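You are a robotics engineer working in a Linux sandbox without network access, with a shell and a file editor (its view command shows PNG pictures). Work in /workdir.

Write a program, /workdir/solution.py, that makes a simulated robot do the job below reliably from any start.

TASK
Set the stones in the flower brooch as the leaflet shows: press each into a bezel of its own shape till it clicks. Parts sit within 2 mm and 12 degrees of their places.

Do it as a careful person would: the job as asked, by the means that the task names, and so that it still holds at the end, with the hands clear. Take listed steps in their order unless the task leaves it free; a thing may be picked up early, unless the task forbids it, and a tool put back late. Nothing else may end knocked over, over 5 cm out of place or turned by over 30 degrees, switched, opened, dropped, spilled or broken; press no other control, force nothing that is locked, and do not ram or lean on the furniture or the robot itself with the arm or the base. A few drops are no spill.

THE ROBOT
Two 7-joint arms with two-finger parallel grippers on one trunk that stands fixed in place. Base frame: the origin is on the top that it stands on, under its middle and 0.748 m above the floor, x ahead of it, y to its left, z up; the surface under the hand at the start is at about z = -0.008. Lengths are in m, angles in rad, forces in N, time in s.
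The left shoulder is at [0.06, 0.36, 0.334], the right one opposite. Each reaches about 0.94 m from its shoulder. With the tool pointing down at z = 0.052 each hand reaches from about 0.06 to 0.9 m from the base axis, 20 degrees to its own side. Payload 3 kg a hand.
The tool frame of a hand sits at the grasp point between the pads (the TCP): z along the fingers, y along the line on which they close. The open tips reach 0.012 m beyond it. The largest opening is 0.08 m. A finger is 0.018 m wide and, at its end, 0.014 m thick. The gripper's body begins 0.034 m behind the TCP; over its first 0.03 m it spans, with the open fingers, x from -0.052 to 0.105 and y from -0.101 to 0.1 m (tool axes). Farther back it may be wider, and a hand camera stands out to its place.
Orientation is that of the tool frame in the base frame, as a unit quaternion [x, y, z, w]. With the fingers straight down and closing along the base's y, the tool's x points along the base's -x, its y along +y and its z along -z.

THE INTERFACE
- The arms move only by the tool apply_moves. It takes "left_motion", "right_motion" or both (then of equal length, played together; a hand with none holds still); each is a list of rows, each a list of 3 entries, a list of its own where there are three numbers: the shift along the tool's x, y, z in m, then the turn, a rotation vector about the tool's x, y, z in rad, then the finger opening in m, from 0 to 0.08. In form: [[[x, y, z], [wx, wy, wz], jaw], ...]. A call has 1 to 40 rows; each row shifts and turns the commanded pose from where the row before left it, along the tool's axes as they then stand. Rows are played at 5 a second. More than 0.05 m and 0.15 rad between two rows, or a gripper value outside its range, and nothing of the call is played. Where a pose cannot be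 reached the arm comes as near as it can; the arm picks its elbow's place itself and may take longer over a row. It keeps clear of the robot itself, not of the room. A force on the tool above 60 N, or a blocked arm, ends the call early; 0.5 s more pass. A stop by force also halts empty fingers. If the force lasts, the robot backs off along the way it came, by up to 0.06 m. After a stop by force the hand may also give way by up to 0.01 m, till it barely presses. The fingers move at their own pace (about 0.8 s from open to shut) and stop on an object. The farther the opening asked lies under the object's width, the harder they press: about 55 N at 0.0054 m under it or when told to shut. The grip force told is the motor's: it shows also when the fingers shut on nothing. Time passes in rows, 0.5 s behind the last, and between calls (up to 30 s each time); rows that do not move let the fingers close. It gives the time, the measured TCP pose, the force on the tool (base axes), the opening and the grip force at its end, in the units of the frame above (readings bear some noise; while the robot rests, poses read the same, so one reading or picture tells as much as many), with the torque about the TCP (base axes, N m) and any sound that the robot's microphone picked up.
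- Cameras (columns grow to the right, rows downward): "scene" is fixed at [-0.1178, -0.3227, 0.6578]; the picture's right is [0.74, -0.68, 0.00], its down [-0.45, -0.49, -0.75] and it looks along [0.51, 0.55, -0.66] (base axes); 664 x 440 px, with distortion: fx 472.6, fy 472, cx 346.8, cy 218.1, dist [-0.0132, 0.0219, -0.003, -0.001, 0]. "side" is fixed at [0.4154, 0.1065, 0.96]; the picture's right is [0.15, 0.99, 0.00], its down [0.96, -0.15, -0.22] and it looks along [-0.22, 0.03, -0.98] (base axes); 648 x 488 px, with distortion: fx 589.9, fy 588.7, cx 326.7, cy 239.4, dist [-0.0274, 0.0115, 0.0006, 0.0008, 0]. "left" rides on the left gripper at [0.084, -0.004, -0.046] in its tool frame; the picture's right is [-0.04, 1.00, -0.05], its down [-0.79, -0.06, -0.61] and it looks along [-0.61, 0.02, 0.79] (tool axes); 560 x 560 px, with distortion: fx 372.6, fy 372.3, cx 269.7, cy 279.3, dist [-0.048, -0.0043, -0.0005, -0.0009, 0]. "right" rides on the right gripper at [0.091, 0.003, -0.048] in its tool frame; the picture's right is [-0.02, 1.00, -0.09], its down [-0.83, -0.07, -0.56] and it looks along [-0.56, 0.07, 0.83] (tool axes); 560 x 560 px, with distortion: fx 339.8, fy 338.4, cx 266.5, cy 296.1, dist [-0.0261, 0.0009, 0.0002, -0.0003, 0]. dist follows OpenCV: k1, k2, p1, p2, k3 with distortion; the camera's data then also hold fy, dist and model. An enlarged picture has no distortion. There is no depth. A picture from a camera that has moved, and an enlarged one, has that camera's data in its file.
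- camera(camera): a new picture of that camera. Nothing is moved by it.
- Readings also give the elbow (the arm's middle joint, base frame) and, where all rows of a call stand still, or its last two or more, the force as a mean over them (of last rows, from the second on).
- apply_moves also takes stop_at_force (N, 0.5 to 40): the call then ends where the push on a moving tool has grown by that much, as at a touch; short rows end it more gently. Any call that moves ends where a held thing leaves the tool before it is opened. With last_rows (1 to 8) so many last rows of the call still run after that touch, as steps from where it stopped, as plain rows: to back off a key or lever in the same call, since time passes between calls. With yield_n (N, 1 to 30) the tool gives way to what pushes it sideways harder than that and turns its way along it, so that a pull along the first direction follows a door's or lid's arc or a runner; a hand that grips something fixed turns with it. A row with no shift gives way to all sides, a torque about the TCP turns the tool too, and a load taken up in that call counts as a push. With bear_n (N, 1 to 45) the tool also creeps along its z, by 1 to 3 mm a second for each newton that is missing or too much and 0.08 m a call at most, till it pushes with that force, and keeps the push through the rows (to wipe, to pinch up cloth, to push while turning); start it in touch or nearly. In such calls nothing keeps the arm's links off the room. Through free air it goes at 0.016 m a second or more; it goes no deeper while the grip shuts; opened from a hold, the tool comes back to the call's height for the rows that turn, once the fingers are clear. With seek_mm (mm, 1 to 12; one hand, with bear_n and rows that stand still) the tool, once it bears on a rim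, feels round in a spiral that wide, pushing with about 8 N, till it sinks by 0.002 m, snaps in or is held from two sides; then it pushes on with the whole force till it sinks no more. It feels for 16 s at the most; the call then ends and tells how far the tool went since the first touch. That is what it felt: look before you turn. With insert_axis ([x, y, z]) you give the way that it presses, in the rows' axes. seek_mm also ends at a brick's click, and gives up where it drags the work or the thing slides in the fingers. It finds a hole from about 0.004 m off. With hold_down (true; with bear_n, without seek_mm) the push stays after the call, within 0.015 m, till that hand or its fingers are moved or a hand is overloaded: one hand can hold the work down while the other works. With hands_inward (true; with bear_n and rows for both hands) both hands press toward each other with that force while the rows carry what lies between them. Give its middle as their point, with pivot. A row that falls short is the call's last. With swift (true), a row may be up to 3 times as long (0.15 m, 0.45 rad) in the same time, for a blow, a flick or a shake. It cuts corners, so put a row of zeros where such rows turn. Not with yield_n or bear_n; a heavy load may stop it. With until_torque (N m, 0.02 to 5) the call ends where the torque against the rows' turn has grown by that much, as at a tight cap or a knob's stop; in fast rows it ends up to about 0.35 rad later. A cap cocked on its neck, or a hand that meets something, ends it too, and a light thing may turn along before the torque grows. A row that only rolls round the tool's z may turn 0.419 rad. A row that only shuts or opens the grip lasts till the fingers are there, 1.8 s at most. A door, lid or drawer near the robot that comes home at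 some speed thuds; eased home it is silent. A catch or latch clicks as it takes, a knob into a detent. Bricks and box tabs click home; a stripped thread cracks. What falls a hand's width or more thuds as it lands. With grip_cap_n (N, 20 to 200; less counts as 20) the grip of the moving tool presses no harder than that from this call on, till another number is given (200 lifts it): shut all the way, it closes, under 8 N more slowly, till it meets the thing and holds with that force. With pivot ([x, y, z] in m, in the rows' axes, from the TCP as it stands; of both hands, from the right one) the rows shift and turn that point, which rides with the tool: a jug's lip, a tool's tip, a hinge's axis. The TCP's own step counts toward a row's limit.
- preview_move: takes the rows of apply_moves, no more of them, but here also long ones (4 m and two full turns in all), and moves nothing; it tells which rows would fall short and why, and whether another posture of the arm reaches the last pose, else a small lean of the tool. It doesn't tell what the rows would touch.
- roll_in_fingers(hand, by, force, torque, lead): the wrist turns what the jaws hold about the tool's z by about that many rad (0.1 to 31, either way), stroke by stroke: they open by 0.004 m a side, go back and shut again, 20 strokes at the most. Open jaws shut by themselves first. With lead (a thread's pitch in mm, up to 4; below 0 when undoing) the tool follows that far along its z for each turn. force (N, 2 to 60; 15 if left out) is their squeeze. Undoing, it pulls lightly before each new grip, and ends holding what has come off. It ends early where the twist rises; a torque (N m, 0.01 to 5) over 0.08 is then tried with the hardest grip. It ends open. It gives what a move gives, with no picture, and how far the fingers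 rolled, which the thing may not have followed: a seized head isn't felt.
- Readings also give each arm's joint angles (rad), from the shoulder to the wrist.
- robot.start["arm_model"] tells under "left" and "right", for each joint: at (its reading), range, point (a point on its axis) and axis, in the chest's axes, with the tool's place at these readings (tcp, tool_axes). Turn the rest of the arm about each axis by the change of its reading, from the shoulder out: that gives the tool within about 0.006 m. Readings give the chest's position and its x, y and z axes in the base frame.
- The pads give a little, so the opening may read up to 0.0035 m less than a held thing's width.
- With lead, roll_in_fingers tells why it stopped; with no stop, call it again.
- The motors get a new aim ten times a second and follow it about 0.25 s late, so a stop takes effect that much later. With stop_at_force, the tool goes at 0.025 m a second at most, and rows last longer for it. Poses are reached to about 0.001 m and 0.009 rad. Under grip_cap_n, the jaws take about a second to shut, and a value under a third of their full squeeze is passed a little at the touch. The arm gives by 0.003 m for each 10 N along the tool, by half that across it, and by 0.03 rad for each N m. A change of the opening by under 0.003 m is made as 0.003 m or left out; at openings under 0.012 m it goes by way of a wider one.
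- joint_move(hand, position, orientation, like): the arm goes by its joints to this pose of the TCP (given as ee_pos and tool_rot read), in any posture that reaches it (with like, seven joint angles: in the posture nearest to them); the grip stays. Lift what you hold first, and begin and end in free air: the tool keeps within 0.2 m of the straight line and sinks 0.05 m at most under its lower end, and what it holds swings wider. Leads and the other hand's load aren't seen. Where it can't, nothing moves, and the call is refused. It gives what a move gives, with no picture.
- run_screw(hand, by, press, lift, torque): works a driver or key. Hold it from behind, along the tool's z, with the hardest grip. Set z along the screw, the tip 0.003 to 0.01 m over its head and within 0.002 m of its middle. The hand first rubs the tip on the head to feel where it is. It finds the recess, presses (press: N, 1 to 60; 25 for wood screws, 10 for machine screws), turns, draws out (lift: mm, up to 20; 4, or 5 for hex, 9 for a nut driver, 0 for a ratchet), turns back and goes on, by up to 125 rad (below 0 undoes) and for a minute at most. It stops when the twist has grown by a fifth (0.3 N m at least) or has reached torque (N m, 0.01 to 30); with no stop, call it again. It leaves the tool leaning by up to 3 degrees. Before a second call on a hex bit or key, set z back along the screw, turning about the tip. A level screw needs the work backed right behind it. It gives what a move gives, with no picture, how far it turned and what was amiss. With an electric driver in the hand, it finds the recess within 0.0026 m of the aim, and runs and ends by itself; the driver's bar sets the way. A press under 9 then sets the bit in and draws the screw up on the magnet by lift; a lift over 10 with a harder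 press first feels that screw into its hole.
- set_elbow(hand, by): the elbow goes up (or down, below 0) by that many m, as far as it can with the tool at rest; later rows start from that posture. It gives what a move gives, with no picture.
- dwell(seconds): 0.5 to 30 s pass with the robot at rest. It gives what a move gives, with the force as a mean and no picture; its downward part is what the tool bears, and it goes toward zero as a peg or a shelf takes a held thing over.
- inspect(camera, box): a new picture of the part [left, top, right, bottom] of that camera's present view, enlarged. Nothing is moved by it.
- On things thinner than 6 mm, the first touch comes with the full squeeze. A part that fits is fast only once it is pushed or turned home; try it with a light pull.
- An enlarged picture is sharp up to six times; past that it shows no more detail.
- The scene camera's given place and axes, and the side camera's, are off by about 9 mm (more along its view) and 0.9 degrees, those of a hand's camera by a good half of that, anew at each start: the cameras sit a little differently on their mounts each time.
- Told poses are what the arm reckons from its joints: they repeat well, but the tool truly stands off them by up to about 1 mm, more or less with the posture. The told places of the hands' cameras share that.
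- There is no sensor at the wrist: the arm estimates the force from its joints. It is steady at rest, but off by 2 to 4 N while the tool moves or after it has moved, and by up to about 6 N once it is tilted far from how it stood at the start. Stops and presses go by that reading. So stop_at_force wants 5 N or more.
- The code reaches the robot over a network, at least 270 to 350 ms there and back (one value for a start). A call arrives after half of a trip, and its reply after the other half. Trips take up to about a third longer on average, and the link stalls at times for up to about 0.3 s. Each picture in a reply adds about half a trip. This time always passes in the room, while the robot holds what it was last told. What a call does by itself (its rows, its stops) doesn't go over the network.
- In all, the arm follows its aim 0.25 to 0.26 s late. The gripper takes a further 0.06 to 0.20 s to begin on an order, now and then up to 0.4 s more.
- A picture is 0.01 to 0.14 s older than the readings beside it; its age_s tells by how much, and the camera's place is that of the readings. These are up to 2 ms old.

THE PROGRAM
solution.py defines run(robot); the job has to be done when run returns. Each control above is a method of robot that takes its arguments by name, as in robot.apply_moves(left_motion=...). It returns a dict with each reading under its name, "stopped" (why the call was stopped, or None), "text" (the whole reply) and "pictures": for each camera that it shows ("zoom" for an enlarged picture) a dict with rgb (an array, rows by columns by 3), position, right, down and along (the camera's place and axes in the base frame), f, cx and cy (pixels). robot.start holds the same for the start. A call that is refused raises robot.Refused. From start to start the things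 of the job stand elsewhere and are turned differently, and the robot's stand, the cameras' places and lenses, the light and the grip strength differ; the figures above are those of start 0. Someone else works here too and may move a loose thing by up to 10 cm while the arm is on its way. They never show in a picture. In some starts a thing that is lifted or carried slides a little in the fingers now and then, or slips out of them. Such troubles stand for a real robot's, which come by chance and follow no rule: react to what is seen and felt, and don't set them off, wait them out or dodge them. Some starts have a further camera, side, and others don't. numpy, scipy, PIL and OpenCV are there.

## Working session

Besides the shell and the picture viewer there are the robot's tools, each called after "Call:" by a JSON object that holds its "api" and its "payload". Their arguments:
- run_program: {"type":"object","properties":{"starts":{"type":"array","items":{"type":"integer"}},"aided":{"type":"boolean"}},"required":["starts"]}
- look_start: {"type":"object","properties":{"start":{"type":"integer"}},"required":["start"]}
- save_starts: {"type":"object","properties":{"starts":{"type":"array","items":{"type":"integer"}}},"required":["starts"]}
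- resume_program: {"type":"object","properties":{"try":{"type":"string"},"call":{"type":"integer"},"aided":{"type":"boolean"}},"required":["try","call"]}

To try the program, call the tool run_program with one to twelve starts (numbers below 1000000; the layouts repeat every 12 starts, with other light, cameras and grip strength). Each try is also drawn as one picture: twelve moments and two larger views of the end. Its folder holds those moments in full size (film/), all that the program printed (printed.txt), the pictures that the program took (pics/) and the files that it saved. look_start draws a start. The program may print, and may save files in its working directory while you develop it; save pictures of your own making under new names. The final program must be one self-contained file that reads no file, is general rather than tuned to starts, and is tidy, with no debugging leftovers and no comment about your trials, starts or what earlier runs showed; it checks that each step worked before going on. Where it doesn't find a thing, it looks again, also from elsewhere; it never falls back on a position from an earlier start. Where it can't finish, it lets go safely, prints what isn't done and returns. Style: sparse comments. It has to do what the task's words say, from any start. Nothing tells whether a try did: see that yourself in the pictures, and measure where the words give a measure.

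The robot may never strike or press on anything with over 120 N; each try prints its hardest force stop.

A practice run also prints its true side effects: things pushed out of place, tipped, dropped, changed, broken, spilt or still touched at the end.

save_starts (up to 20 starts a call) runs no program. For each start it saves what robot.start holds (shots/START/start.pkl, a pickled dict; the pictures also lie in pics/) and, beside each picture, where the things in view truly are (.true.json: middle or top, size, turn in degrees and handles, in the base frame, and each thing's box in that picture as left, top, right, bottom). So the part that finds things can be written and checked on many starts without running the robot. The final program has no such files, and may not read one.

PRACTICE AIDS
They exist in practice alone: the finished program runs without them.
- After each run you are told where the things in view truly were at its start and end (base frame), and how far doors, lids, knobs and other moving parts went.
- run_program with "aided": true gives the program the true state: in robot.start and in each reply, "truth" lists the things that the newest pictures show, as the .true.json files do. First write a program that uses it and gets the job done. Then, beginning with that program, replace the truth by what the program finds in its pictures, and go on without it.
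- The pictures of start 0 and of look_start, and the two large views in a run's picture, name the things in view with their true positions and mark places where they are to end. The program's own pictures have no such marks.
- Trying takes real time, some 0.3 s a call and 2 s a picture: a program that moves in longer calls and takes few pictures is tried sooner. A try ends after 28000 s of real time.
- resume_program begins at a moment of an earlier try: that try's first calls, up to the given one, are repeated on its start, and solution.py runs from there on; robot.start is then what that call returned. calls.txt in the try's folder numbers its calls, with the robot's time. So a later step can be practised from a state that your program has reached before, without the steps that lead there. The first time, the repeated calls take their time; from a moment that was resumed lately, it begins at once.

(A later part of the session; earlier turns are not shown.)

View /workdir/tmp/a.png

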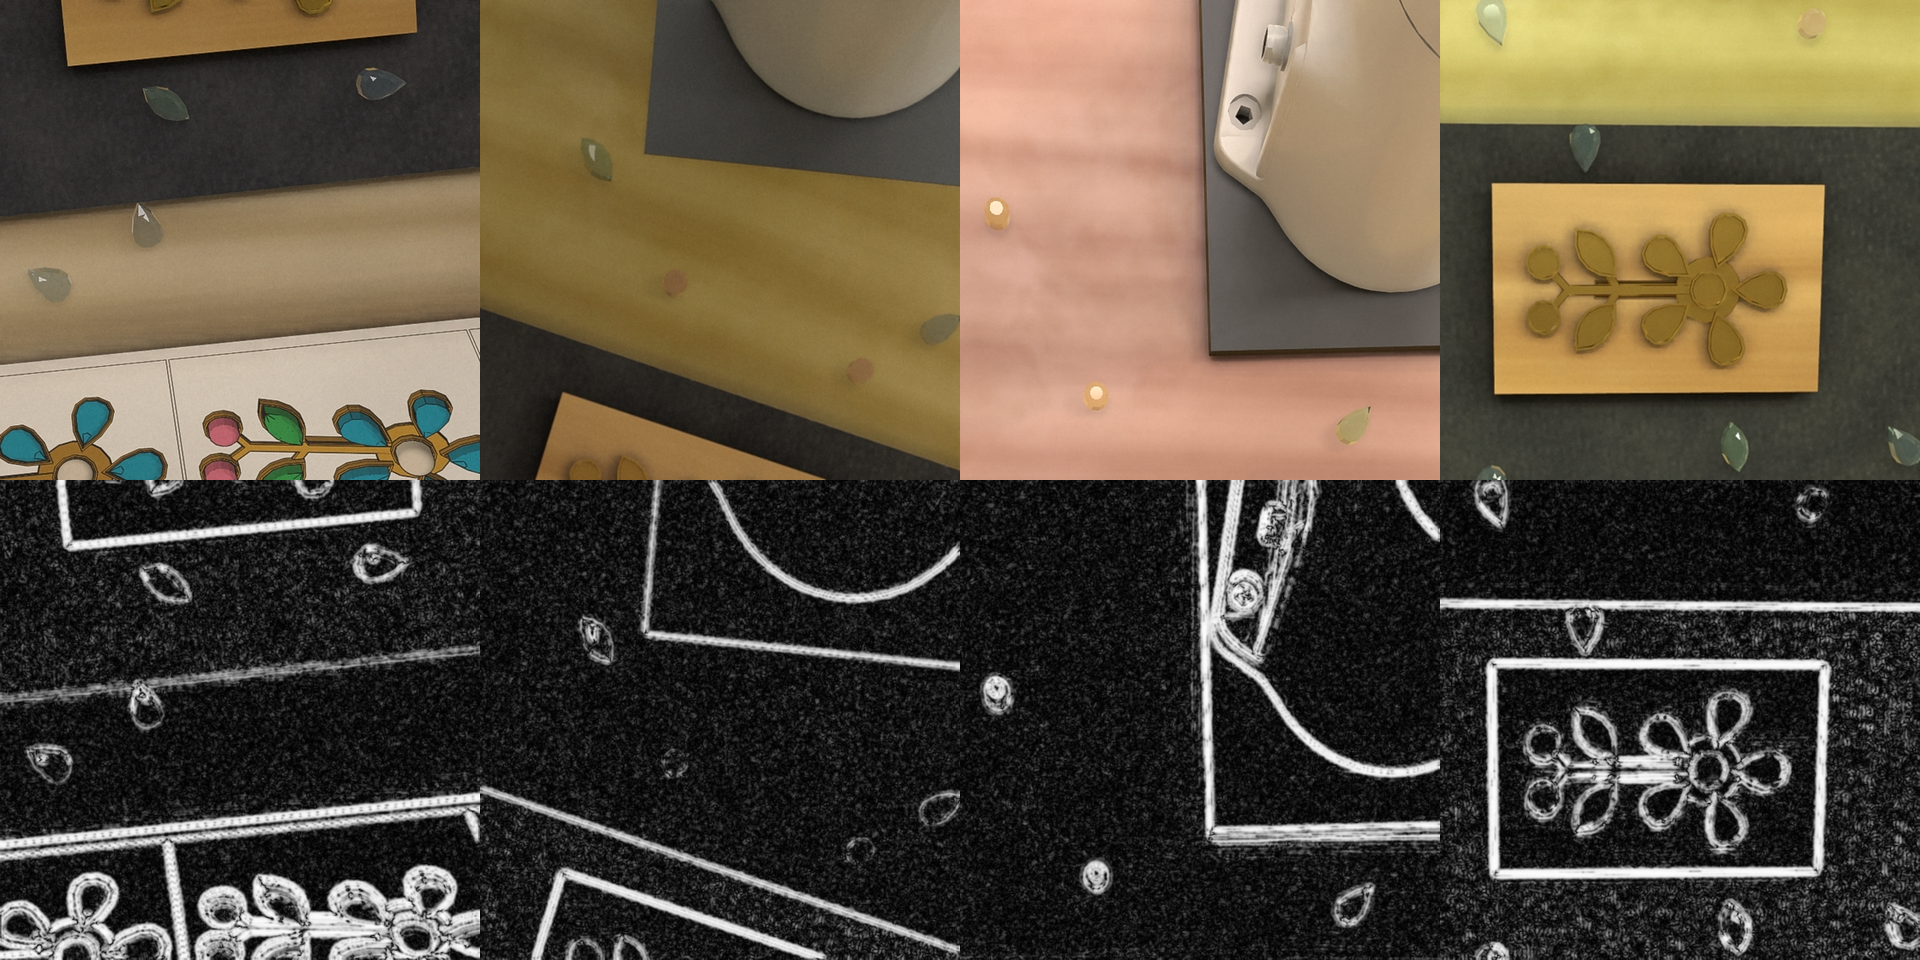

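```bash
cd /workdir && ls -la . src dev runs | head -120 && cat src/10_core.py src/20_shapes.py
```

```text
.:
total 60
drwxr-xr-x  9 agent agent  4096 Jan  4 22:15 .
drwxr-xr-x 22 root  root   4096 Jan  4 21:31 ..
drwxr-xr-x  2 agent agent  4096 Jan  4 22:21 dev
drwxr-xr-x  2 agent agent  4096 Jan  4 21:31 pics
drwxr-xr-x 21 agent agent  4096 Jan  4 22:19 runs
drwxr-xr-x 22 agent agent  4096 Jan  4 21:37 shots
-rw-r--r--  1 agent agent 17508 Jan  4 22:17 solution.py
drwxr-xr-x  2 agent agent  4096 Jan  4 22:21 src
drwxr-xr-x  3 agent agent  4096 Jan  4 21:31 start0
drwxr-xr-x  2 agent agent  4096 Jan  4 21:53 tmp

dev:
total 84
drwxr-xr-x 2 agent agent 4096 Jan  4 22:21 .
drwxr-xr-x 9 agent agent 4096 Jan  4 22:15 ..
-rw-r--r-- 1 agent agent 1401 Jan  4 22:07 arm0.py
-rw-r--r-- 1 agent agent 2939 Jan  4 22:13 arm1.py
-rw-r--r-- 1 agent agent 1018 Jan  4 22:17 arm2.py
-rw-r--r-- 1 agent agent 3431 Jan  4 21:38 base.py
-rw-r--r-- 1 agent agent 3456 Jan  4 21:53 cal0.py
-rw-r--r-- 1 agent agent  822 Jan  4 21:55 cal1.py
-rw-r--r-- 1 agent agent 1397 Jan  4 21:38 e1.py
-rw-r--r-- 1 agent agent 2119 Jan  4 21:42 e2.py
-rw-r--r-- 1 agent agent  715 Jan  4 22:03 e3.py
-rw-r--r-- 1 agent agent 1538 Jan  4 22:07 e4.py
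-rw-r--r-- 1 agent agent 1558 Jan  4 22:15 e5.py
-rw-r--r-- 1 agent agent 2575 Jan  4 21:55 geo1.py
-rw-r--r-- 1 agent agent 2111 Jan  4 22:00 geo2.py
-rw-r--r-- 1 agent agent  967 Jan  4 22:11 k1.py
-rw-r--r-- 1 agent agent 1134 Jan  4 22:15 k2.py
-rw-r--r-- 1 agent agent  598 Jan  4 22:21 lib.py
-rw-r--r-- 1 agent agent  511 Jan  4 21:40 mont.py
-rw-r--r-- 1 agent agent 2488 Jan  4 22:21 old_view.py
-rw-r--r-- 1 agent agent 1184 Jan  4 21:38 truth.py

runs:
total 84
drwxr-xr-x 21 agent agent 4096 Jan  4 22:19 .
drwxr-xr-x  9 agent agent 4096 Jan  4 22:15 ..
drwxr-xr-x  3 agent agent 4096 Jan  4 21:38 002_start1
drwxr-xr-x  4 agent agent 4096 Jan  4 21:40 003_start0
drwxr-xr-x  4 agent agent 4096 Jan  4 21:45 004_start0
drwxr-xr-x  4 agent agent 4096 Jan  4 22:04 005_start0
drwxr-xr-x  4 agent agent 4096 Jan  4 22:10 006_start0
drwxr-xr-x  4 agent agent 4096 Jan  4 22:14 007_start25
drwxr-xr-x  4 agent agent 4096 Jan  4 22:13 007_start29
drwxr-xr-x  4 agent agent 4096 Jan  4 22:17 008_start25
drwxr-xr-x  4 agent agent 4096 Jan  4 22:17 008_start27
drwxr-xr-x  4 agent agent 4096 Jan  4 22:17 008_start29
drwxr-xr-x  4 agent agent 4096 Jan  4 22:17 008_start35
drwxr-xr-x  4 agent agent 4096 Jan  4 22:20 009_start24
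drwxr-xr-x  4 agent agent 4096 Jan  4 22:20 009_start26
drwxr-xr-x  4 agent agent 4096 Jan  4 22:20 009_start28
drwxr-xr-x  4 agent agent 4096 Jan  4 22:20 009_start30
drwxr-xr-x  4 agent agent 4096 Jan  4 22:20 009_start31
drwxr-xr-x  4 agent agent 4096 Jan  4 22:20 009_start32
drwxr-xr-x  4 agent agent 4096 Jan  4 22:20 009_start33
drwxr-xr-x  4 agent agent 4096 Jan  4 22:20 009_start34

src:
total 36
drwxr-xr-x 2 agent agent 4096 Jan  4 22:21 .
drwxr-xr-x 9 agent agent 4096 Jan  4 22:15 ..
-rw-r--r-- 1 agent agent 1798 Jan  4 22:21 10_core.py
-rw-r--r-- 1 agent agent 1334 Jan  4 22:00 20_shapes.py
-rw-r--r-- 1 agent agent 6846 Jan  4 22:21 30_view.py
-rw-r--r-- 1 agent agent 4827 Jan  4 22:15 50_kin.py
-rw-r--r-- 1 agent agent 1583 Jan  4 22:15 55_room.py
from functools import cached_property

import cv2
import numpy as np
from scipy.optimize import least_squares
from scipy.spatial.transform import Rotation as Rot

MM = 1e-3
UP = np.array([0.0, 0.0, 1.0])


# ---------------------------------------------------------------- frames

def unit(v):
    v = np.asarray(v, float)
    return v / (np.linalg.norm(v, axis=-1, keepdims=True) + 1e-12)


def wrap(a, period=2 * np.pi):
    return (a + period / 2) % period - period / 2


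def frame(p=(0, 0, 0), w=(0, 0, 0)):
    T = np.eye(4)
    T[:3, :3] = cv2.Rodrigues(np.array(w, float))[0]
    T[:3, 3] = p
    return T


def flat(x, y, z, yaw=0.0):
    return frame((x, y, z), (0, 0, yaw))


def inv(T):
    S = np.eye(4)
    S[:3, :3] = T[:3, :3].T
    S[:3, 3] = -T[:3, 3] @ T[:3, :3]
    return S


def carry(T, P):
    return np.asarray(P, float) @ T[:3, :3].T + T[:3, 3]


def shifted(T, d):
    S = T.copy()
    S[:3, 3] += d
    return S


def rotvec(T):
    return Rot.from_matrix(T[:3, :3]).as_rotvec()


def yaw_of(T):
    return np.arctan2(T[1, 0], T[0, 0])


def at_height(xy, z):
    return np.column_stack([xy, np.full(len(xy), z)])


def along_edges(A, B, step, trim=0.0):
    """Points spread along the segments A-B, and the segments' directions at them."""
    A, B = np.asarray(A, float), np.asarray(B, float)
    n = np.maximum(1, np.round(np.linalg.norm(B - A, axis=1) / step)).astype(int)
    i = np.repeat(np.arange(len(A)), n)
    t = trim + (1 - 2 * trim) * np.concatenate([(np.arange(k) + 0.5) / k for k in n])
    return A[i] + (B - A)[i] * t[:, None], unit(B - A)[i]


def along_loop(P, step, trim=0.0):
    return along_edges(P, np.roll(P, -1, 0), step, trim)


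def rectangle(length, width):
    return np.array([[1, 1], [-1, 1], [-1, -1], [1, -1]]) * [length / 2, width / 2]


# ---------------------------------------------------------------- the kit's shapes (at scale 1)

def mirrored(half):
    half = np.array(half, float) * MM
    return np.vstack([half, (half[1:-1] * [1, -1])[::-1]])


def ngon(n, radius):
    a = np.arange(n) * 2 * np.pi / n
    return radius * np.column_stack([np.cos(a), np.sin(a)])


def outward(outline):
    return unit(np.roll(outline, -1, 0) - outline)[:, ::-1] * [1, -1]


def grown(outline, by):
    n = outward(outline)
    m = np.roll(n, 1, 0)
    return outline + by * (n + m) / (1 + (n * m).sum(1))[:, None]


OUTLINE = {
    "pearl": ngon(32, 7.5 * MM),
    "petal": mirrored([(11.12, 0), (4.6, 4.6), (-2.36, 7.09), (-6.84, 6.88), (-9.95, 4.44), (-11.12, 0)]),
    "leaf": mirrored([(12.5, 0), (7.97, 4.02), (2.79, 6.11), (-2.79, 6.11), (-7.97, 4.02), (-12.5, 0)]),
    "bud": ngon(12, 6.5 * MM),
}


def solid(kind):
    o = OUTLINE[kind]
    rings = [(grown(o, -0.5 * MM), 0), (o, 0.55)]
    if kind == "pearl":
        rings += [(o * np.cos(a), 6.75 + 6.25 * np.sin(a)) for a in np.linspace(0, 1.4, 8)]
    else:
        c = o.mean(0)
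        rings += [(o, 7.35), (c + 0.795 * ((o + np.roll(o, -1, 0)) / 2 - c), 9.3), (c + 0.53 * (o - c), 10.3)]
    return np.vstack([at_height(ring, z * MM) for ring, z in rings])


SOLID = {kind: solid(kind) for kind in OUTLINE}
```

```bash
cd /workdir && cat src/30_view.py src/50_kin.py src/55_room.py
```

```text
# ---------------------------------------------------------------- pictures and edges

def blur(img, sigma):
    return cv2.GaussianBlur(img, (0, 0), sigma)


def disc(radius):
    return cv2.getStructuringElement(cv2.MORPH_ELLIPSE, (2 * int(radius) + 1,) * 2)


class View:
    """An enlarged (distortion-free) picture, with the pose of the tool that carried the camera."""

    def __init__(self, pic, tool, mount):
        self.rgb = np.ascontiguousarray(pic["rgb"])
        self.img = blur(self.rgb.astype(np.float32), 0.7)
        self.f = np.array([pic["f"], pic.get("fy", pic["f"])])
        self.c = np.array([pic["cx"], pic["cy"]])
        self.size = np.array(self.rgb.shape[1::-1])
        self.tool = tool
        self.cam = tool @ mount
        self.clear = np.ones(self.rgb.shape[:2], np.uint8)

    @property
    def eye(self):
        return self.cam[:3, 3]

    def pixels(self, Q):
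        return Q[..., :2] / np.maximum(Q[..., 2:], 5e-3) * self.f + self.c

    def project(self, P):
        return self.pixels(carry(inv(self.cam), P))

    def on_plane(self, uv, z):
        xy = (np.asarray(uv, float) - self.c) / self.f
        d = xy @ self.cam[:3, :2].T + self.cam[:3, 2]
        return self.eye + d * (z - self.eye[2]) / np.minimum(d[..., 2:], -0.02)

    def px_per_m(self, P):
        return self.f[0] / ((P - self.eye) @ self.cam[:3, 2])

    def sees(self, uv, margin=3):
        ok = np.all((uv > margin) & (uv < self.size - 1 - margin), -1)
        ij = np.clip(np.round(uv), 0, self.size - 1).astype(int)
        return ok & (self.clear[ij[..., 1], ij[..., 0]] > 0)

    def paint(self, mask, P, value):
        cv2.fillConvexPoly(mask, cv2.convexHull(np.clip(self.project(P), -2e4, 2e4).round().astype(np.int32)), value)

    def hide(self, P):
        self.paint(self.clear, P, 0)

    def sample(self, uv, img=None):
        uv = uv.astype(np.float32)
        return cv2.remap(self.img if img is None else img, uv[..., 0], uv[..., 1], cv2.INTER_LINEAR,
                         borderMode=cv2.BORDER_REPLICATE)

    @cached_property
    def grain(self):
        step = cv2.Sobel(self.img - blur(self.img, 2.5), -1, 1, 0)[::3, ::3] / 4
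        return float(np.median(np.linalg.norm(step, axis=2))) + 0.2

    @cached_property
    def field(self):
        """Direction of sharp edges, as its second and fourth harmonics; about zero on smooth or grainy ground."""
        fine = self.img - blur(self.img, 2.5)
        g = (cv2.Sobel(fine, -1, 1, 0) + 1j * cv2.Sobel(fine, -1, 0, 1)) / 4
        z = (g * g).sum(2)
        size = np.abs(z) + 1e-6
        z = z / size
        weight = size / (size + (3 * self.grain) ** 2) * self.clear
        return (np.dstack([z.real, z.imag, (z * z).real, (z * z).imag]) * weight[..., None]).astype(np.float32)

    def edges(self, Q, D):
        """Pixels and picture normals of edge points Q with directions D (camera frame)."""
        uv = self.pixels(Q)
        return uv, unit(self.pixels(Q + 1e-4 * D) - uv)[:, ::-1] * [1, -1]

    def snap(self, uv, normal, reach):
        """Offset to the best sharp edge along each normal, and its strength against the grain."""
        k = np.arange(-reach - 4, reach + 5)
        line = uv[:, None] + k[None, :, None] * normal[:, None]
        side = normal[:, None, ::-1] * [1, -1]
        profile = sum(self.sample(line + s * side) for s in (-2, -1, 0, 1, 2)) / 5
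        step = (profile[:, 2:] - profile[:, :-2]) / self.grain
        size = np.linalg.norm(step, axis=2)
        a, b, c = size[:, 2:-4], size[:, 3:-3], size[:, 4:-2]
        sharp = np.clip(b - ((step[:, :-6] + step[:, 6:]) * unit(step[:, 3:-3])).sum(2) / 2, 0, b) * (b >= a) * (b > c)
        j = (sharp ** 2 / (sharp ** 2 + 9) * np.exp(-0.6 * (k[4:-4] / reach) ** 2)).argmax(1)
        i = np.arange(len(uv))
        a, b, c = a[i, j], b[i, j], c[i, j]
        return j - reach + np.clip(0.5 * (c - a) / (2 * b - a - c + 1e-6), -0.5, 0.5), sharp[i, j]


class Matcher:
    """Slides outlines over a coarse copy of a view's edge field."""

    def __init__(self, view, cell, radius):
        self.cell = max(1, int(round(cell)))
        self.r = int(np.ceil(radius / self.cell))
        coarse = blur(view.field, 0.7 * self.cell)[::self.cell, ::self.cell] * self.cell
        self.last = np.array(coarse.shape[1::-1]) + 2 * self.r - 1
        padded = np.pad(coarse, ((2 * self.r,) * 2, (2 * self.r,) * 2, (0, 0)))
        self.windows = np.lib.stride_tricks.sliding_window_view(padded, (2 * self.r + 1,) * 2, (0, 1))

    def best(self, uv, normal):
        ij = np.clip(np.round(uv / self.cell).astype(int) + self.r, 0, self.last)
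        z = (normal[:, 0] + 1j * normal[:, 1]) ** 2
        code = np.column_stack([z.real, z.imag, (z * z).real, (z * z).imag]).astype(np.float32)
        score = np.tensordot(code, self.windows[ij[:, 1], ij[:, 0]], 2) / len(uv)
        row, col = np.unravel_index(score.argmax(), score.shape)
        return float(score[row, col]), (np.array([col, row]) - self.r) * self.cell


def fit_edges(views, outline, place, sigma, reaches, start=None):
    """Fits parameters (with prior spread sigma about zero) so that model edges lie on picture edges.

    place(x, view) gives the model's pose in the camera, outline(pose, view) its edge points and directions.
    Returns the parameters and the share of the visible edge that was found in its place."""
    sigma = np.asarray(sigma, float)
    x = np.zeros(len(sigma)) if start is None else np.array(start, float)

    def observe(reach):
        found, visible = [], 0
        for view in views:
            T = place(x, view)
            P, D = outline(T, view)
            uv, normal = view.edges(carry(T, P), D @ T[:3, :3].T)
            seen = view.sees(uv)
            visible += max(seen.sum(), 0.5 * len(uv))
            if seen.any():
                P, uv, normal = P[seen], uv[seen], normal[seen]
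                offset, strength = view.snap(uv, normal, reach)
                ok = strength > 1.5
                found.append((view, P[ok], (uv + offset[:, None] * normal)[ok], normal[ok]))
        return found, visible

    def misfit(y, found):
        return np.concatenate([[]] + [((v.pixels(carry(place(y, v), P)) - uv) * n).sum(1) for v, P, uv, n in found])

    for reach in reaches:
        found, _ = observe(max(2, int(round(reach))))
        width = max(0.5, reach / 4)
        r = misfit(x, found)
        J = np.column_stack([(misfit(x + d, found) - r) * 1e3 for d in np.diag(sigma) * 1e-3])
        move = np.zeros(len(x))
        for _ in range(6):
            weight = 0.25 / (width ** 2 + (r + J @ move) ** 2)
            move = -np.linalg.solve(J.T * weight @ J + np.eye(len(x)), J.T @ (weight * r) + x / sigma)
        x = x + move * sigma
    found, visible = observe(2)
    return x, float((np.abs(misfit(x, found)) < 0.8).sum() / max(visible, 1))


# ---------------------------------------------------------------- kinematics

DOWN = frame(w=(0, np.pi, 0))


def dot(a, b):
    return (a * b).sum(-1)


def apply(T, p):
    return (T[..., :3, :3] @ p[..., None])[..., 0] + T[..., :3, 3]


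def angle_about(axis, u, v):
    return np.arctan2(np.cross(u, v) @ axis, dot(u, v) - (u @ axis) * (v @ axis))


def two_angles(a, b, u, v, branch):
    """Angles about the perpendicular axes a and b such that Ra Rb u = v."""
    s, t = v @ a, u @ b
    mid = s[..., None] * a + t[..., None] * b + (branch * np.sqrt(dot(u, u) - s * s - t * t))[..., None] * np.cross(a, b)
    return angle_about(a, mid, v), angle_about(b, u, mid)


class Chain:
    """Forward and closed-form inverse kinematics of one arm, and spheres that cover its links."""

    def __init__(self, start, side):
        model = start["arm_model"][side]
        chest = frame(start["chest position"])
        chest[:3, :3] = np.array(start["chest axes"]).T
        self.zero = np.array(model["at"])
        self.low, self.high = np.array(model["range"]).T
        self.point = carry(chest, model["point"])
        self.axis = unit(np.array(model["axis"]) @ chest[:3, :3].T)
        self.tool = chest @ frame(model["tcp"], Rot.from_matrix(np.array(model["tool_axes"]).T).as_rotvec())
        self.shoulder, _, upper, elbow, wrist = self.point[:5]
        s, a = self.shoulder, self.axis
        fore = a[4] * np.sign(a[4] @ (wrist - elbow))
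        balls = [(0, s - h * UP, r) for h, r in ((0.29, 0.08), (0.21, 0.066), (0.13, 0.066))]
        balls += [(0, s + k * a[1], 0.062) for k in (-0.068, 0, 0.068)]
        balls += [(1, s + k * (upper - s), 0.062) for k in (0.35, 0.55, 0.75)]
        balls += [(2, elbow + k * a[3], 0.058) for k in (-0.052, 0.052)]
        balls += [(4, wrist - d * fore + k * a[5], r) for d, k, r in (
            (0.3, 0, 0.06), (0.22, 0, 0.058), (0.15, 0.06, 0.045), (0.08, 0.085, 0.04), (0, 0.075, 0.056), (0, 0, 0.055))]
        balls += [(5, carry(self.tool, (0, 0, -d)), 0.05) for d in (0.25, 0.2, 0.14)]
        balls += [(6, carry(self.tool, p), 0.038) for p in (
            (0, -0.07, -0.068), (0, 0, -0.068), (0, 0.07, -0.068), (0.08, 0, -0.06))]
        self.link, self.centre, self.radius = (np.array(column) for column in zip(*balls))

    def joint(self, i, q):
        K = np.cross(np.eye(3), self.axis[i])
        d = (np.asarray(q) - self.zero[i])[..., None, None]
        T = np.zeros(d.shape[:-2] + (4, 4))
        T[..., :3, :3] = np.eye(3) + np.sin(d) * K + (1 - np.cos(d)) * (K @ K)
        T[..., :3, 3] = self.point[i] - T[..., :3, :3] @ self.point[i]
        T[..., 3, 3] = 1
        return T

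    def undo(self, i, q):
        return self.joint(i, 2 * self.zero[i] - q)

    def forward(self, Q):
        """Tool poses and sphere centres for the postures Q."""
        links = [self.joint(0, Q[..., 0])]
        for i in range(1, 7):
            links.append(links[-1] @ self.joint(i, Q[..., i]))
        return links[-1] @ self.tool, apply(np.stack(links, -3)[..., self.link, :, :], self.centre)

    def postures(self, T, count=72):
        """All postures that reach the tool pose T, sampled over the last joint."""
        q7, wrist_branch, shoulder_branch = (g.ravel() for g in np.meshgrid(
            np.linspace(self.low[6] + 0.1, self.high[6] - 0.1, count), (1, -1), (1, -1)))
        a, z, s, e, w = self.axis, self.zero, self.shoulder, self.point[3], self.point[4]
        G = T @ inv(self.tool) @ self.undo(6, q7)
        u, v = w - e, s - e
        with np.errstate(invalid="ignore"):
            span = apply(G, w) - s
            inner = np.arccos((u @ u + v @ v - dot(span, span)) / (2 * np.sqrt((u @ u) * (v @ v))))
            shut = angle_about(a[3], u, v)
            q4 = z[3] + shut - np.sign(shut) * inner
            d5, d6 = two_angles(a[4], a[5], apply(np.linalg.inv(G), s) - w, apply(self.undo(3, q4), s) - w, wrist_branch)
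            R = (G @ self.undo(5, z[5] + d6) @ self.undo(4, z[4] + d5) @ self.undo(3, q4))[:, :3, :3]
            d1, d2 = two_angles(a[0], a[1], np.tile(a[2], (len(R), 1)), R @ a[2], shoulder_branch)
            rest = (self.undo(1, z[1] + d2) @ self.undo(0, z[0] + d1))[:, :3, :3] @ R
            Q = np.column_stack([z[0] + d1, z[1] + d2, z[2] + angle_about(a[2], a[1], rest @ a[1]), q4, z[4] + d5, z[5] + d6, q7])
            middle = (self.low + self.high) / 2
            Q = middle + wrap(Q - middle)
            return Q[self.slack(Q).min(-1) > 0.03]

    def slack(self, Q):
        return np.minimum(Q - self.low, self.high - Q)

    def strain(self, Q):
        """How awkward a posture is: twisted, stretched or near a joint's end."""
        return (0.6 * Q[..., 2] ** 2 + 0.5 * Q[..., 4] ** 2 + 3 * np.exp(-self.slack(Q) / 0.12).sum(-1)
                + 8 * np.maximum(0, 1.0 - Q[..., 3]) ** 2)


# ---------------------------------------------------------------- obstacles

def prism(T, outline, bottom, top):
    """Bounding planes (normal, offset) of an upright convex prism."""
    n = at_height(outward(outline), 0) @ T[:3, :3].T
    return np.vstack([np.column_stack([n, dot(n, carry(T, at_height(outline, 0)))]), [0, 0, 1, top], [0, 0, -1, -bottom]])


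def gap_to(planes, P):
    return (P @ planes[:, :3].T - planes[:, 3]).max(-1)


def box_skin(low, high, step):
    axes = [np.linspace(a, b, int(np.ceil((b - a) / step)) + 1) for a, b in zip(low, high)]
    P = np.stack(np.meshgrid(*axes), -1).reshape(-1, 3)
    return P[(np.isclose(P, low) | np.isclose(P, high)).any(1)]


TIP = 0.012
HAND_SKIN = np.vstack([box_skin((-0.04, -0.102, -0.105), (0.04, 0.102, -0.034), 0.03),
                       box_skin((0.04, -0.028, -0.09), (0.115, 0.028, -0.03), 0.03)])
FINGER_SKIN = box_skin((-0.009, 0, -0.012), (0.009, 0.014, TIP), 0.003)
FINGER_SKIN[:, 1] *= 1 + (TIP - FINGER_SKIN[:, 2]) * 0.2 / 0.014


def finger_skin(jaw):
    P = FINGER_SKIN + (0, jaw / 2, 0)
    return np.vstack([P, P * (1, -1, 1)])


# The trunk and the feet of the arms, as spheres (x, y, z, radius).
TRUNK = np.array([(0.02 - 0.16 * z, 0, z, 0.025) for z in np.arange(0.14, 0.9, 0.03)]
                 + [(0, 0, 0.02, 0.06), (0, 0, 0.07, 0.055), (0.03, 0, 0.125, 0.035), (-0.07, 0, 0.125, 0.04)]
                 + [(-0.02, y, 0.04, 0.095) for y in (-0.36, 0.36)])
# A wall may stand just beyond the right shoulder.
SIDE_WALL = [np.array([[0, 1, 0, -0.51]]), np.array([[0.25, 0.97, 0, -0.48]])]
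```

```bash
cd /workdir && cat dev/lib.py dev/mont.py dev/arm1.py dev/arm2.py dev/e4.py dev/e5.py
```

```text
import sys,pickle,glob,time; sys.path.insert(0,'/workdir/dev')
for f in sorted(glob.glob('/workdir/src/*.py')): exec(compile(open(f).read(),f,'exec'))
_s=open('/workdir/dev/cal0.py').read(); exec(_s[_s.index('from mont'):_s.index("if __name__")])
def edge_normals(v,Q,D): return v.edges(Q,D)
def snap(v,uv,n,r): return v.snap(uv,n,r)
from truth import truth
RUNS=sorted([r.split('/')[-1] for r in glob.glob('/workdir/runs/00[89]_*')],key=lambda r:r[-2:])
def dots(im,uv,col=(255,0,0)):
    for p in uv: cv2.circle(im,tuple(np.clip(p*16,-1e5,1e5).astype(int)),12,col,-1,cv2.LINE_AA,4)
    return im
import sys
from PIL import Image
def mont(fs,out,cols=3,size=560):
    ims=[Image.open(f) if isinstance(f,str) else Image.fromarray(f) for f in fs]
    ims=[i.resize((size,int(i.height*size/i.width)),Image.LANCZOS) for i in ims]
    h=max(i.height for i in ims)
    M=Image.new('RGB',(size*min(cols,len(ims)),h*((len(ims)+cols-1)//cols)))
    for k,i in enumerate(ims): M.paste(i,(k%cols*size,k//cols*h))
    M.save(out)
if __name__=='__main__': mont(sys.argv[4:],sys.argv[1],int(sys.argv[2]),int(sys.argv[3]))
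import pickle
LOG=[]; TRUTH={}
def camera_pose(pic):
    return frame(pic["position"], Rot.from_matrix(np.column_stack([pic["right"], pic["down"], pic["along"]])).as_rotvec())
class Arm:
    def __init__(s,robot,h):
        s.r=robot; s.h=h; s.o=robot.start; s.cmd=s.pose; s.jaw=0.08; s.chain=Chain(robot.start,h)
        s.mount=inv(s.pose)@camera_pose(robot.start['pictures'][h])
    @property
    def pose(s): return frame(s.o[s.h+'_ee_pos'],Rot.from_quat(s.o[s.h+'_tool_rot']).as_rotvec())
    @property
    def q(s): return np.array(s.o[s.h+'_joint angles'])
    def ex(s,o): return {k:v for k,v in o.items() if not k.startswith(('left_','right_','chest','head')) and 'allow a turn' not in k and k not in('t','text','truth','pictures') and v}
    def go(s,T,jaw=None,step=0.04,hold=0,say='',**kw):
        if jaw is not None: s.jaw=jaw
        d=T[:3,3]-s.cmd[:3,3]; w=rotvec(inv(s.cmd)@T); n=int(max(1,np.ceil(np.linalg.norm(d)/step),np.ceil(np.linalg.norm(w)/.14)))
        rows=[[((s.cmd@frame(w=w*i/n))[:3,:3].T@d/n).tolist(),(w/n).tolist(),s.jaw] for i in range(n)]+[[[0,0,0],[0,0,0],s.jaw]]*hold
        s.o=o=s.r.apply_moves(**{s.h+'_motion':rows},**kw); ex=s.ex(o)
        s.cmd=s.pose if o['stopped'] or any('reach' in k for k in ex) or 'bear_n' in kw else T
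        if say or ex: print(say,'at',np.round(s.pose[:3,3]*1e3,1),'err',np.round((s.pose-T)[:3,3]*1e3,1),'F',o[s.h+'_ft_force'],'w',o[s.h+'_width'],o[s.h+'_gripper_force'],ex)
        return o
    def jm(s,T):
        Q=s.chain.postures(T)
        if not len(Q): print('no posture'); return s.go(T)
        q=Q[s.chain.strain(Q).argmin()]; t0=s.o['t']; q0=s.q
        try: s.o=s.r.joint_move(hand=s.h,position=T[:3,3].tolist(),orientation=Rot.from_matrix(T[:3,:3]).as_quat().tolist(),like=q.tolist())
        except s.r.Refused as e: print('REFUSED',e); return s.go(T)
        s.cmd=T; print('jm',abs(q0-q).max().round(2),abs(s.q-q).max().round(2),np.round((s.pose-T)[:3,3]*1e3,1),np.round(rotvec(inv(T)@s.pose)*1e3),round(s.o['t']-t0,1),s.ex(s.o))
    def eye(s,eye,target,yaw):
        T=flat(0,0,0,yaw)@DOWN; T=frame(w=Rot.align_vectors([unit(np.subtract(target,eye))],[(T@s.mount)[:3,2]])[0].as_rotvec())@T
        return shifted(T,eye-(T@s.mount)[:3,3])
    def look(s,P=None,tag='',rad=0):
        p=s.r.start['pictures'][s.h]; box=[0,0,560,560]
        if P is not None:
            Q=carry(inv(s.pose@s.mount),np.atleast_2d(P)); uv=Q[:,:2]/Q[:,2:]*p['f']+[p['cx'],p['cy']]
            r=np.clip(np.ptp(uv,axis=0).max()/2+rad*p['f']/Q[:,2].mean(),47,280); c=np.clip((uv.max(0)+uv.min(0))/2,r,560-r); box=np.r_[c-r,c+r].round().astype(int).tolist()
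        o=s.r.inspect(camera=s.h,box=box); pic=o['pictures']['zoom']
        for t in o.get('truth',[]):
            if 'yaw' in t: TRUTH[t['name'],round(t['centre'][0],2),round(t['centre'][1],2)]=t
        LOG.append((tag,s.h,pic,None,{k:v for k,v in s.o.items() if k not in('pictures','truth','arm_model')}))
WALLS=SIDE_WALL+[np.array([[0,0,1,.03]]),np.array([[-1,0,0,-.66]]),np.array([[-.88,0,.47,-.88*.41],[0,0,1,.28]])]
def clear(s,Q):
    C=s.chain; T,P=C.forward(Q); mv=C.link>0; r=C.radius
    g=np.min([(gap_to(w,P[:,mv])-r[mv]).min(1) for w in WALLS],0)
    O=np.vstack([TRUNK,np.c_[s.other.chain.forward(s.other.q)[1],r]])
    g=np.minimum(g,(np.linalg.norm(P[:,mv,None]-O[:,:3],axis=-1)-r[mv,None]-O[:,3]).min((1,2)))
    return g
def jm(s,T):
    Q=s.chain.postures(T); Q=Q[clear(s,Q)>.015]
    for q in Q[np.argsort(s.chain.strain(Q)+.1*((Q-s.q)[:,:6]**2).sum(1))]:
        if clear(s,np.linspace(s.q,q,30)).min()>.01: break
    else: print('no posture',len(Q)); return False
    t0=s.o['t']; q0=s.q
    try: s.o=s.r.joint_move(hand=s.h,position=T[:3,3].tolist(),orientation=Rot.from_matrix(T[:3,:3]).as_quat().tolist(),like=q.tolist())
    except s.r.Refused as e: print('REFUSED',e); return False
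    s.cmd=T
    if abs(s.q-q).max()>.5 or s.ex(s.o): print('jm',q.round(2),s.q,s.ex(s.o))
    return True
Arm.jm=jm
def run(robot):
    L=A0(robot,'left'); R=A0(robot,'right'); S=1.039
    R.go(flat(.35,-.35,.33)@DOWN); L.go(flat(.38,.3,.3)@DOWN)
    B=flat(.27786,.11635,.0188,-1.49835)
    jobs=[('petal',flat(.3492,.1888,.0042,1.6157),B@flat((-24+25.1*np.cos(.6283))*S*MM,25.1*np.sin(.6283)*S*MM,.002,.6283+np.pi),flat(-.0048,0,0,np.pi),.0147),
          ('leaf',flat(.3563,.0838,.0042,-2.155),B@flat(.031*S,-.0175*S,.002,-.873),flat(0,0,0,0),.0127),
          ('bud',flat(.2179,.0457,.0042,2.545-np.pi),B@flat(.056*S,.013*S,.002,0),flat(0,0,0,np.pi/4),.0131)]
    for k,(n,P,Q,G,w) in enumerate(jobs):
        G=G@flat(0,0,.012+.004)@DOWN
        L.go(shifted(P@G,UP*.04),w+.004,say=n); L.go(P@G,step=.01,stop_at_force=8,say='down'); L.look(P[:3,3])
        L.go(L.cmd,0,say='shut'); L.go(shifted(L.cmd,UP*.04),step=.02,say='up'); 
        L.go(shifted(Q@G,UP*.02),say='over'); L.go(shifted(Q@G,UP*.005),say='near'); L.look(Q[:3,3])
        if k==0:
            for z in (3,2,1,0,-1,-2,-3,-4,-5,-6,-7):
                o=L.go(shifted(Q@G,UP*z*MM),say='z%d'%z)
                if 'click' in o['text']: break
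        elif k==1:
            L.go(shifted(Q@G,UP*-.012+[.001,0,0]),step=.001,stop_at_force=25,say='saf')
        else:
            L.go(shifted(Q@G,UP*.003)); L.go(L.cmd,hold=8,bear_n=20,say='bear')
        L.look(Q[:3,3]); L.go(L.cmd,hold=1,say='still')
        L.go(shifted(Q@G,UP*.0003),say='relax')
        L.go(L.cmd,w+.005,say='open'); L.go(shifted(L.cmd,UP*.02),step=.01,say='up'); L.look(Q[:3,3])
        L.go(shifted(L.cmd,UP*.02))
def run(robot):
    L=Arm(robot,'left'); R=Arm(robot,'right'); L.other=R; R.other=L
    for t in robot.start['truth']:
        if 'yaw' in t: TRUTH[t['name'],round(t['centre'][0],2),round(t['centre'][1],2)]=t
    PK={L:(.38,.62,.42),R:(.48,-.2,.42)}
    for a,p in PK.items():
        a.go(flat(*a.cmd[:2,3],.38)@DOWN); a.go(flat(*p)@DOWN)
        for sg in(-1,1): a.look(carry(a.pose,[0,sg*.046,.002]),'fing',.024)
    R.jm(R.eye([.3,.14,.55],[.37,.14,0],0)); R.look(tag='over'); R.look([.3,.17,0],'over2',.25)
    b=[t for t in TRUTH.values() if 'black' in t['name'] or 'frame' in t['name']]
    c=(np.array(b[0]['centre']) if b else np.array([.3,.13,0]))*[1,1,0]
    R.jm(R.eye(c+[0,-.08,.5],c+[.07,-.05,0],0))
    for i in(-1,0,1):
        for j in(-1,0,1): R.look(c+[i*.18-.03,j*.21,0],'tile',.12)
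    for t in list(TRUTH.values()):
        if 'stone' in t['name'] or 'brooch pearl' in t['name']: R.look(t['centre'],'stone')
    b=[t for t in TRUTH.values() if 'frame' in t['name']]
    B=np.array(b[0]['centre']) if b else c+[0,0,.02]
    for a,yaws in((R,(-.6,0.5,1.7)),(L,(.6,-.5,-1.7))):
        for y,hh,back in zip(yaws,(.36,.2,.17),(0,.03,.1)):
            if a.jm(a.eye(B+[-back*np.cos(y),-back*np.sin(y),hh],B,y)): a.look(B,'block',.11)
        for sg in(-1,1): a.look(carry(a.pose,[0,sg*.046,.002]),'fing',.024)
        a.go(shifted(a.cmd,UP*.08)); 
        if not a.jm(flat(*PK[a])@DOWN): a.go(shifted(a.cmd,UP*.16)); a.jm(flat(*PK[a])@DOWN)
    pickle.dump(LOG,open('log.pkl','wb')); pickle.dump(list(TRUTH.values()),open('truth.pkl','wb'))
```

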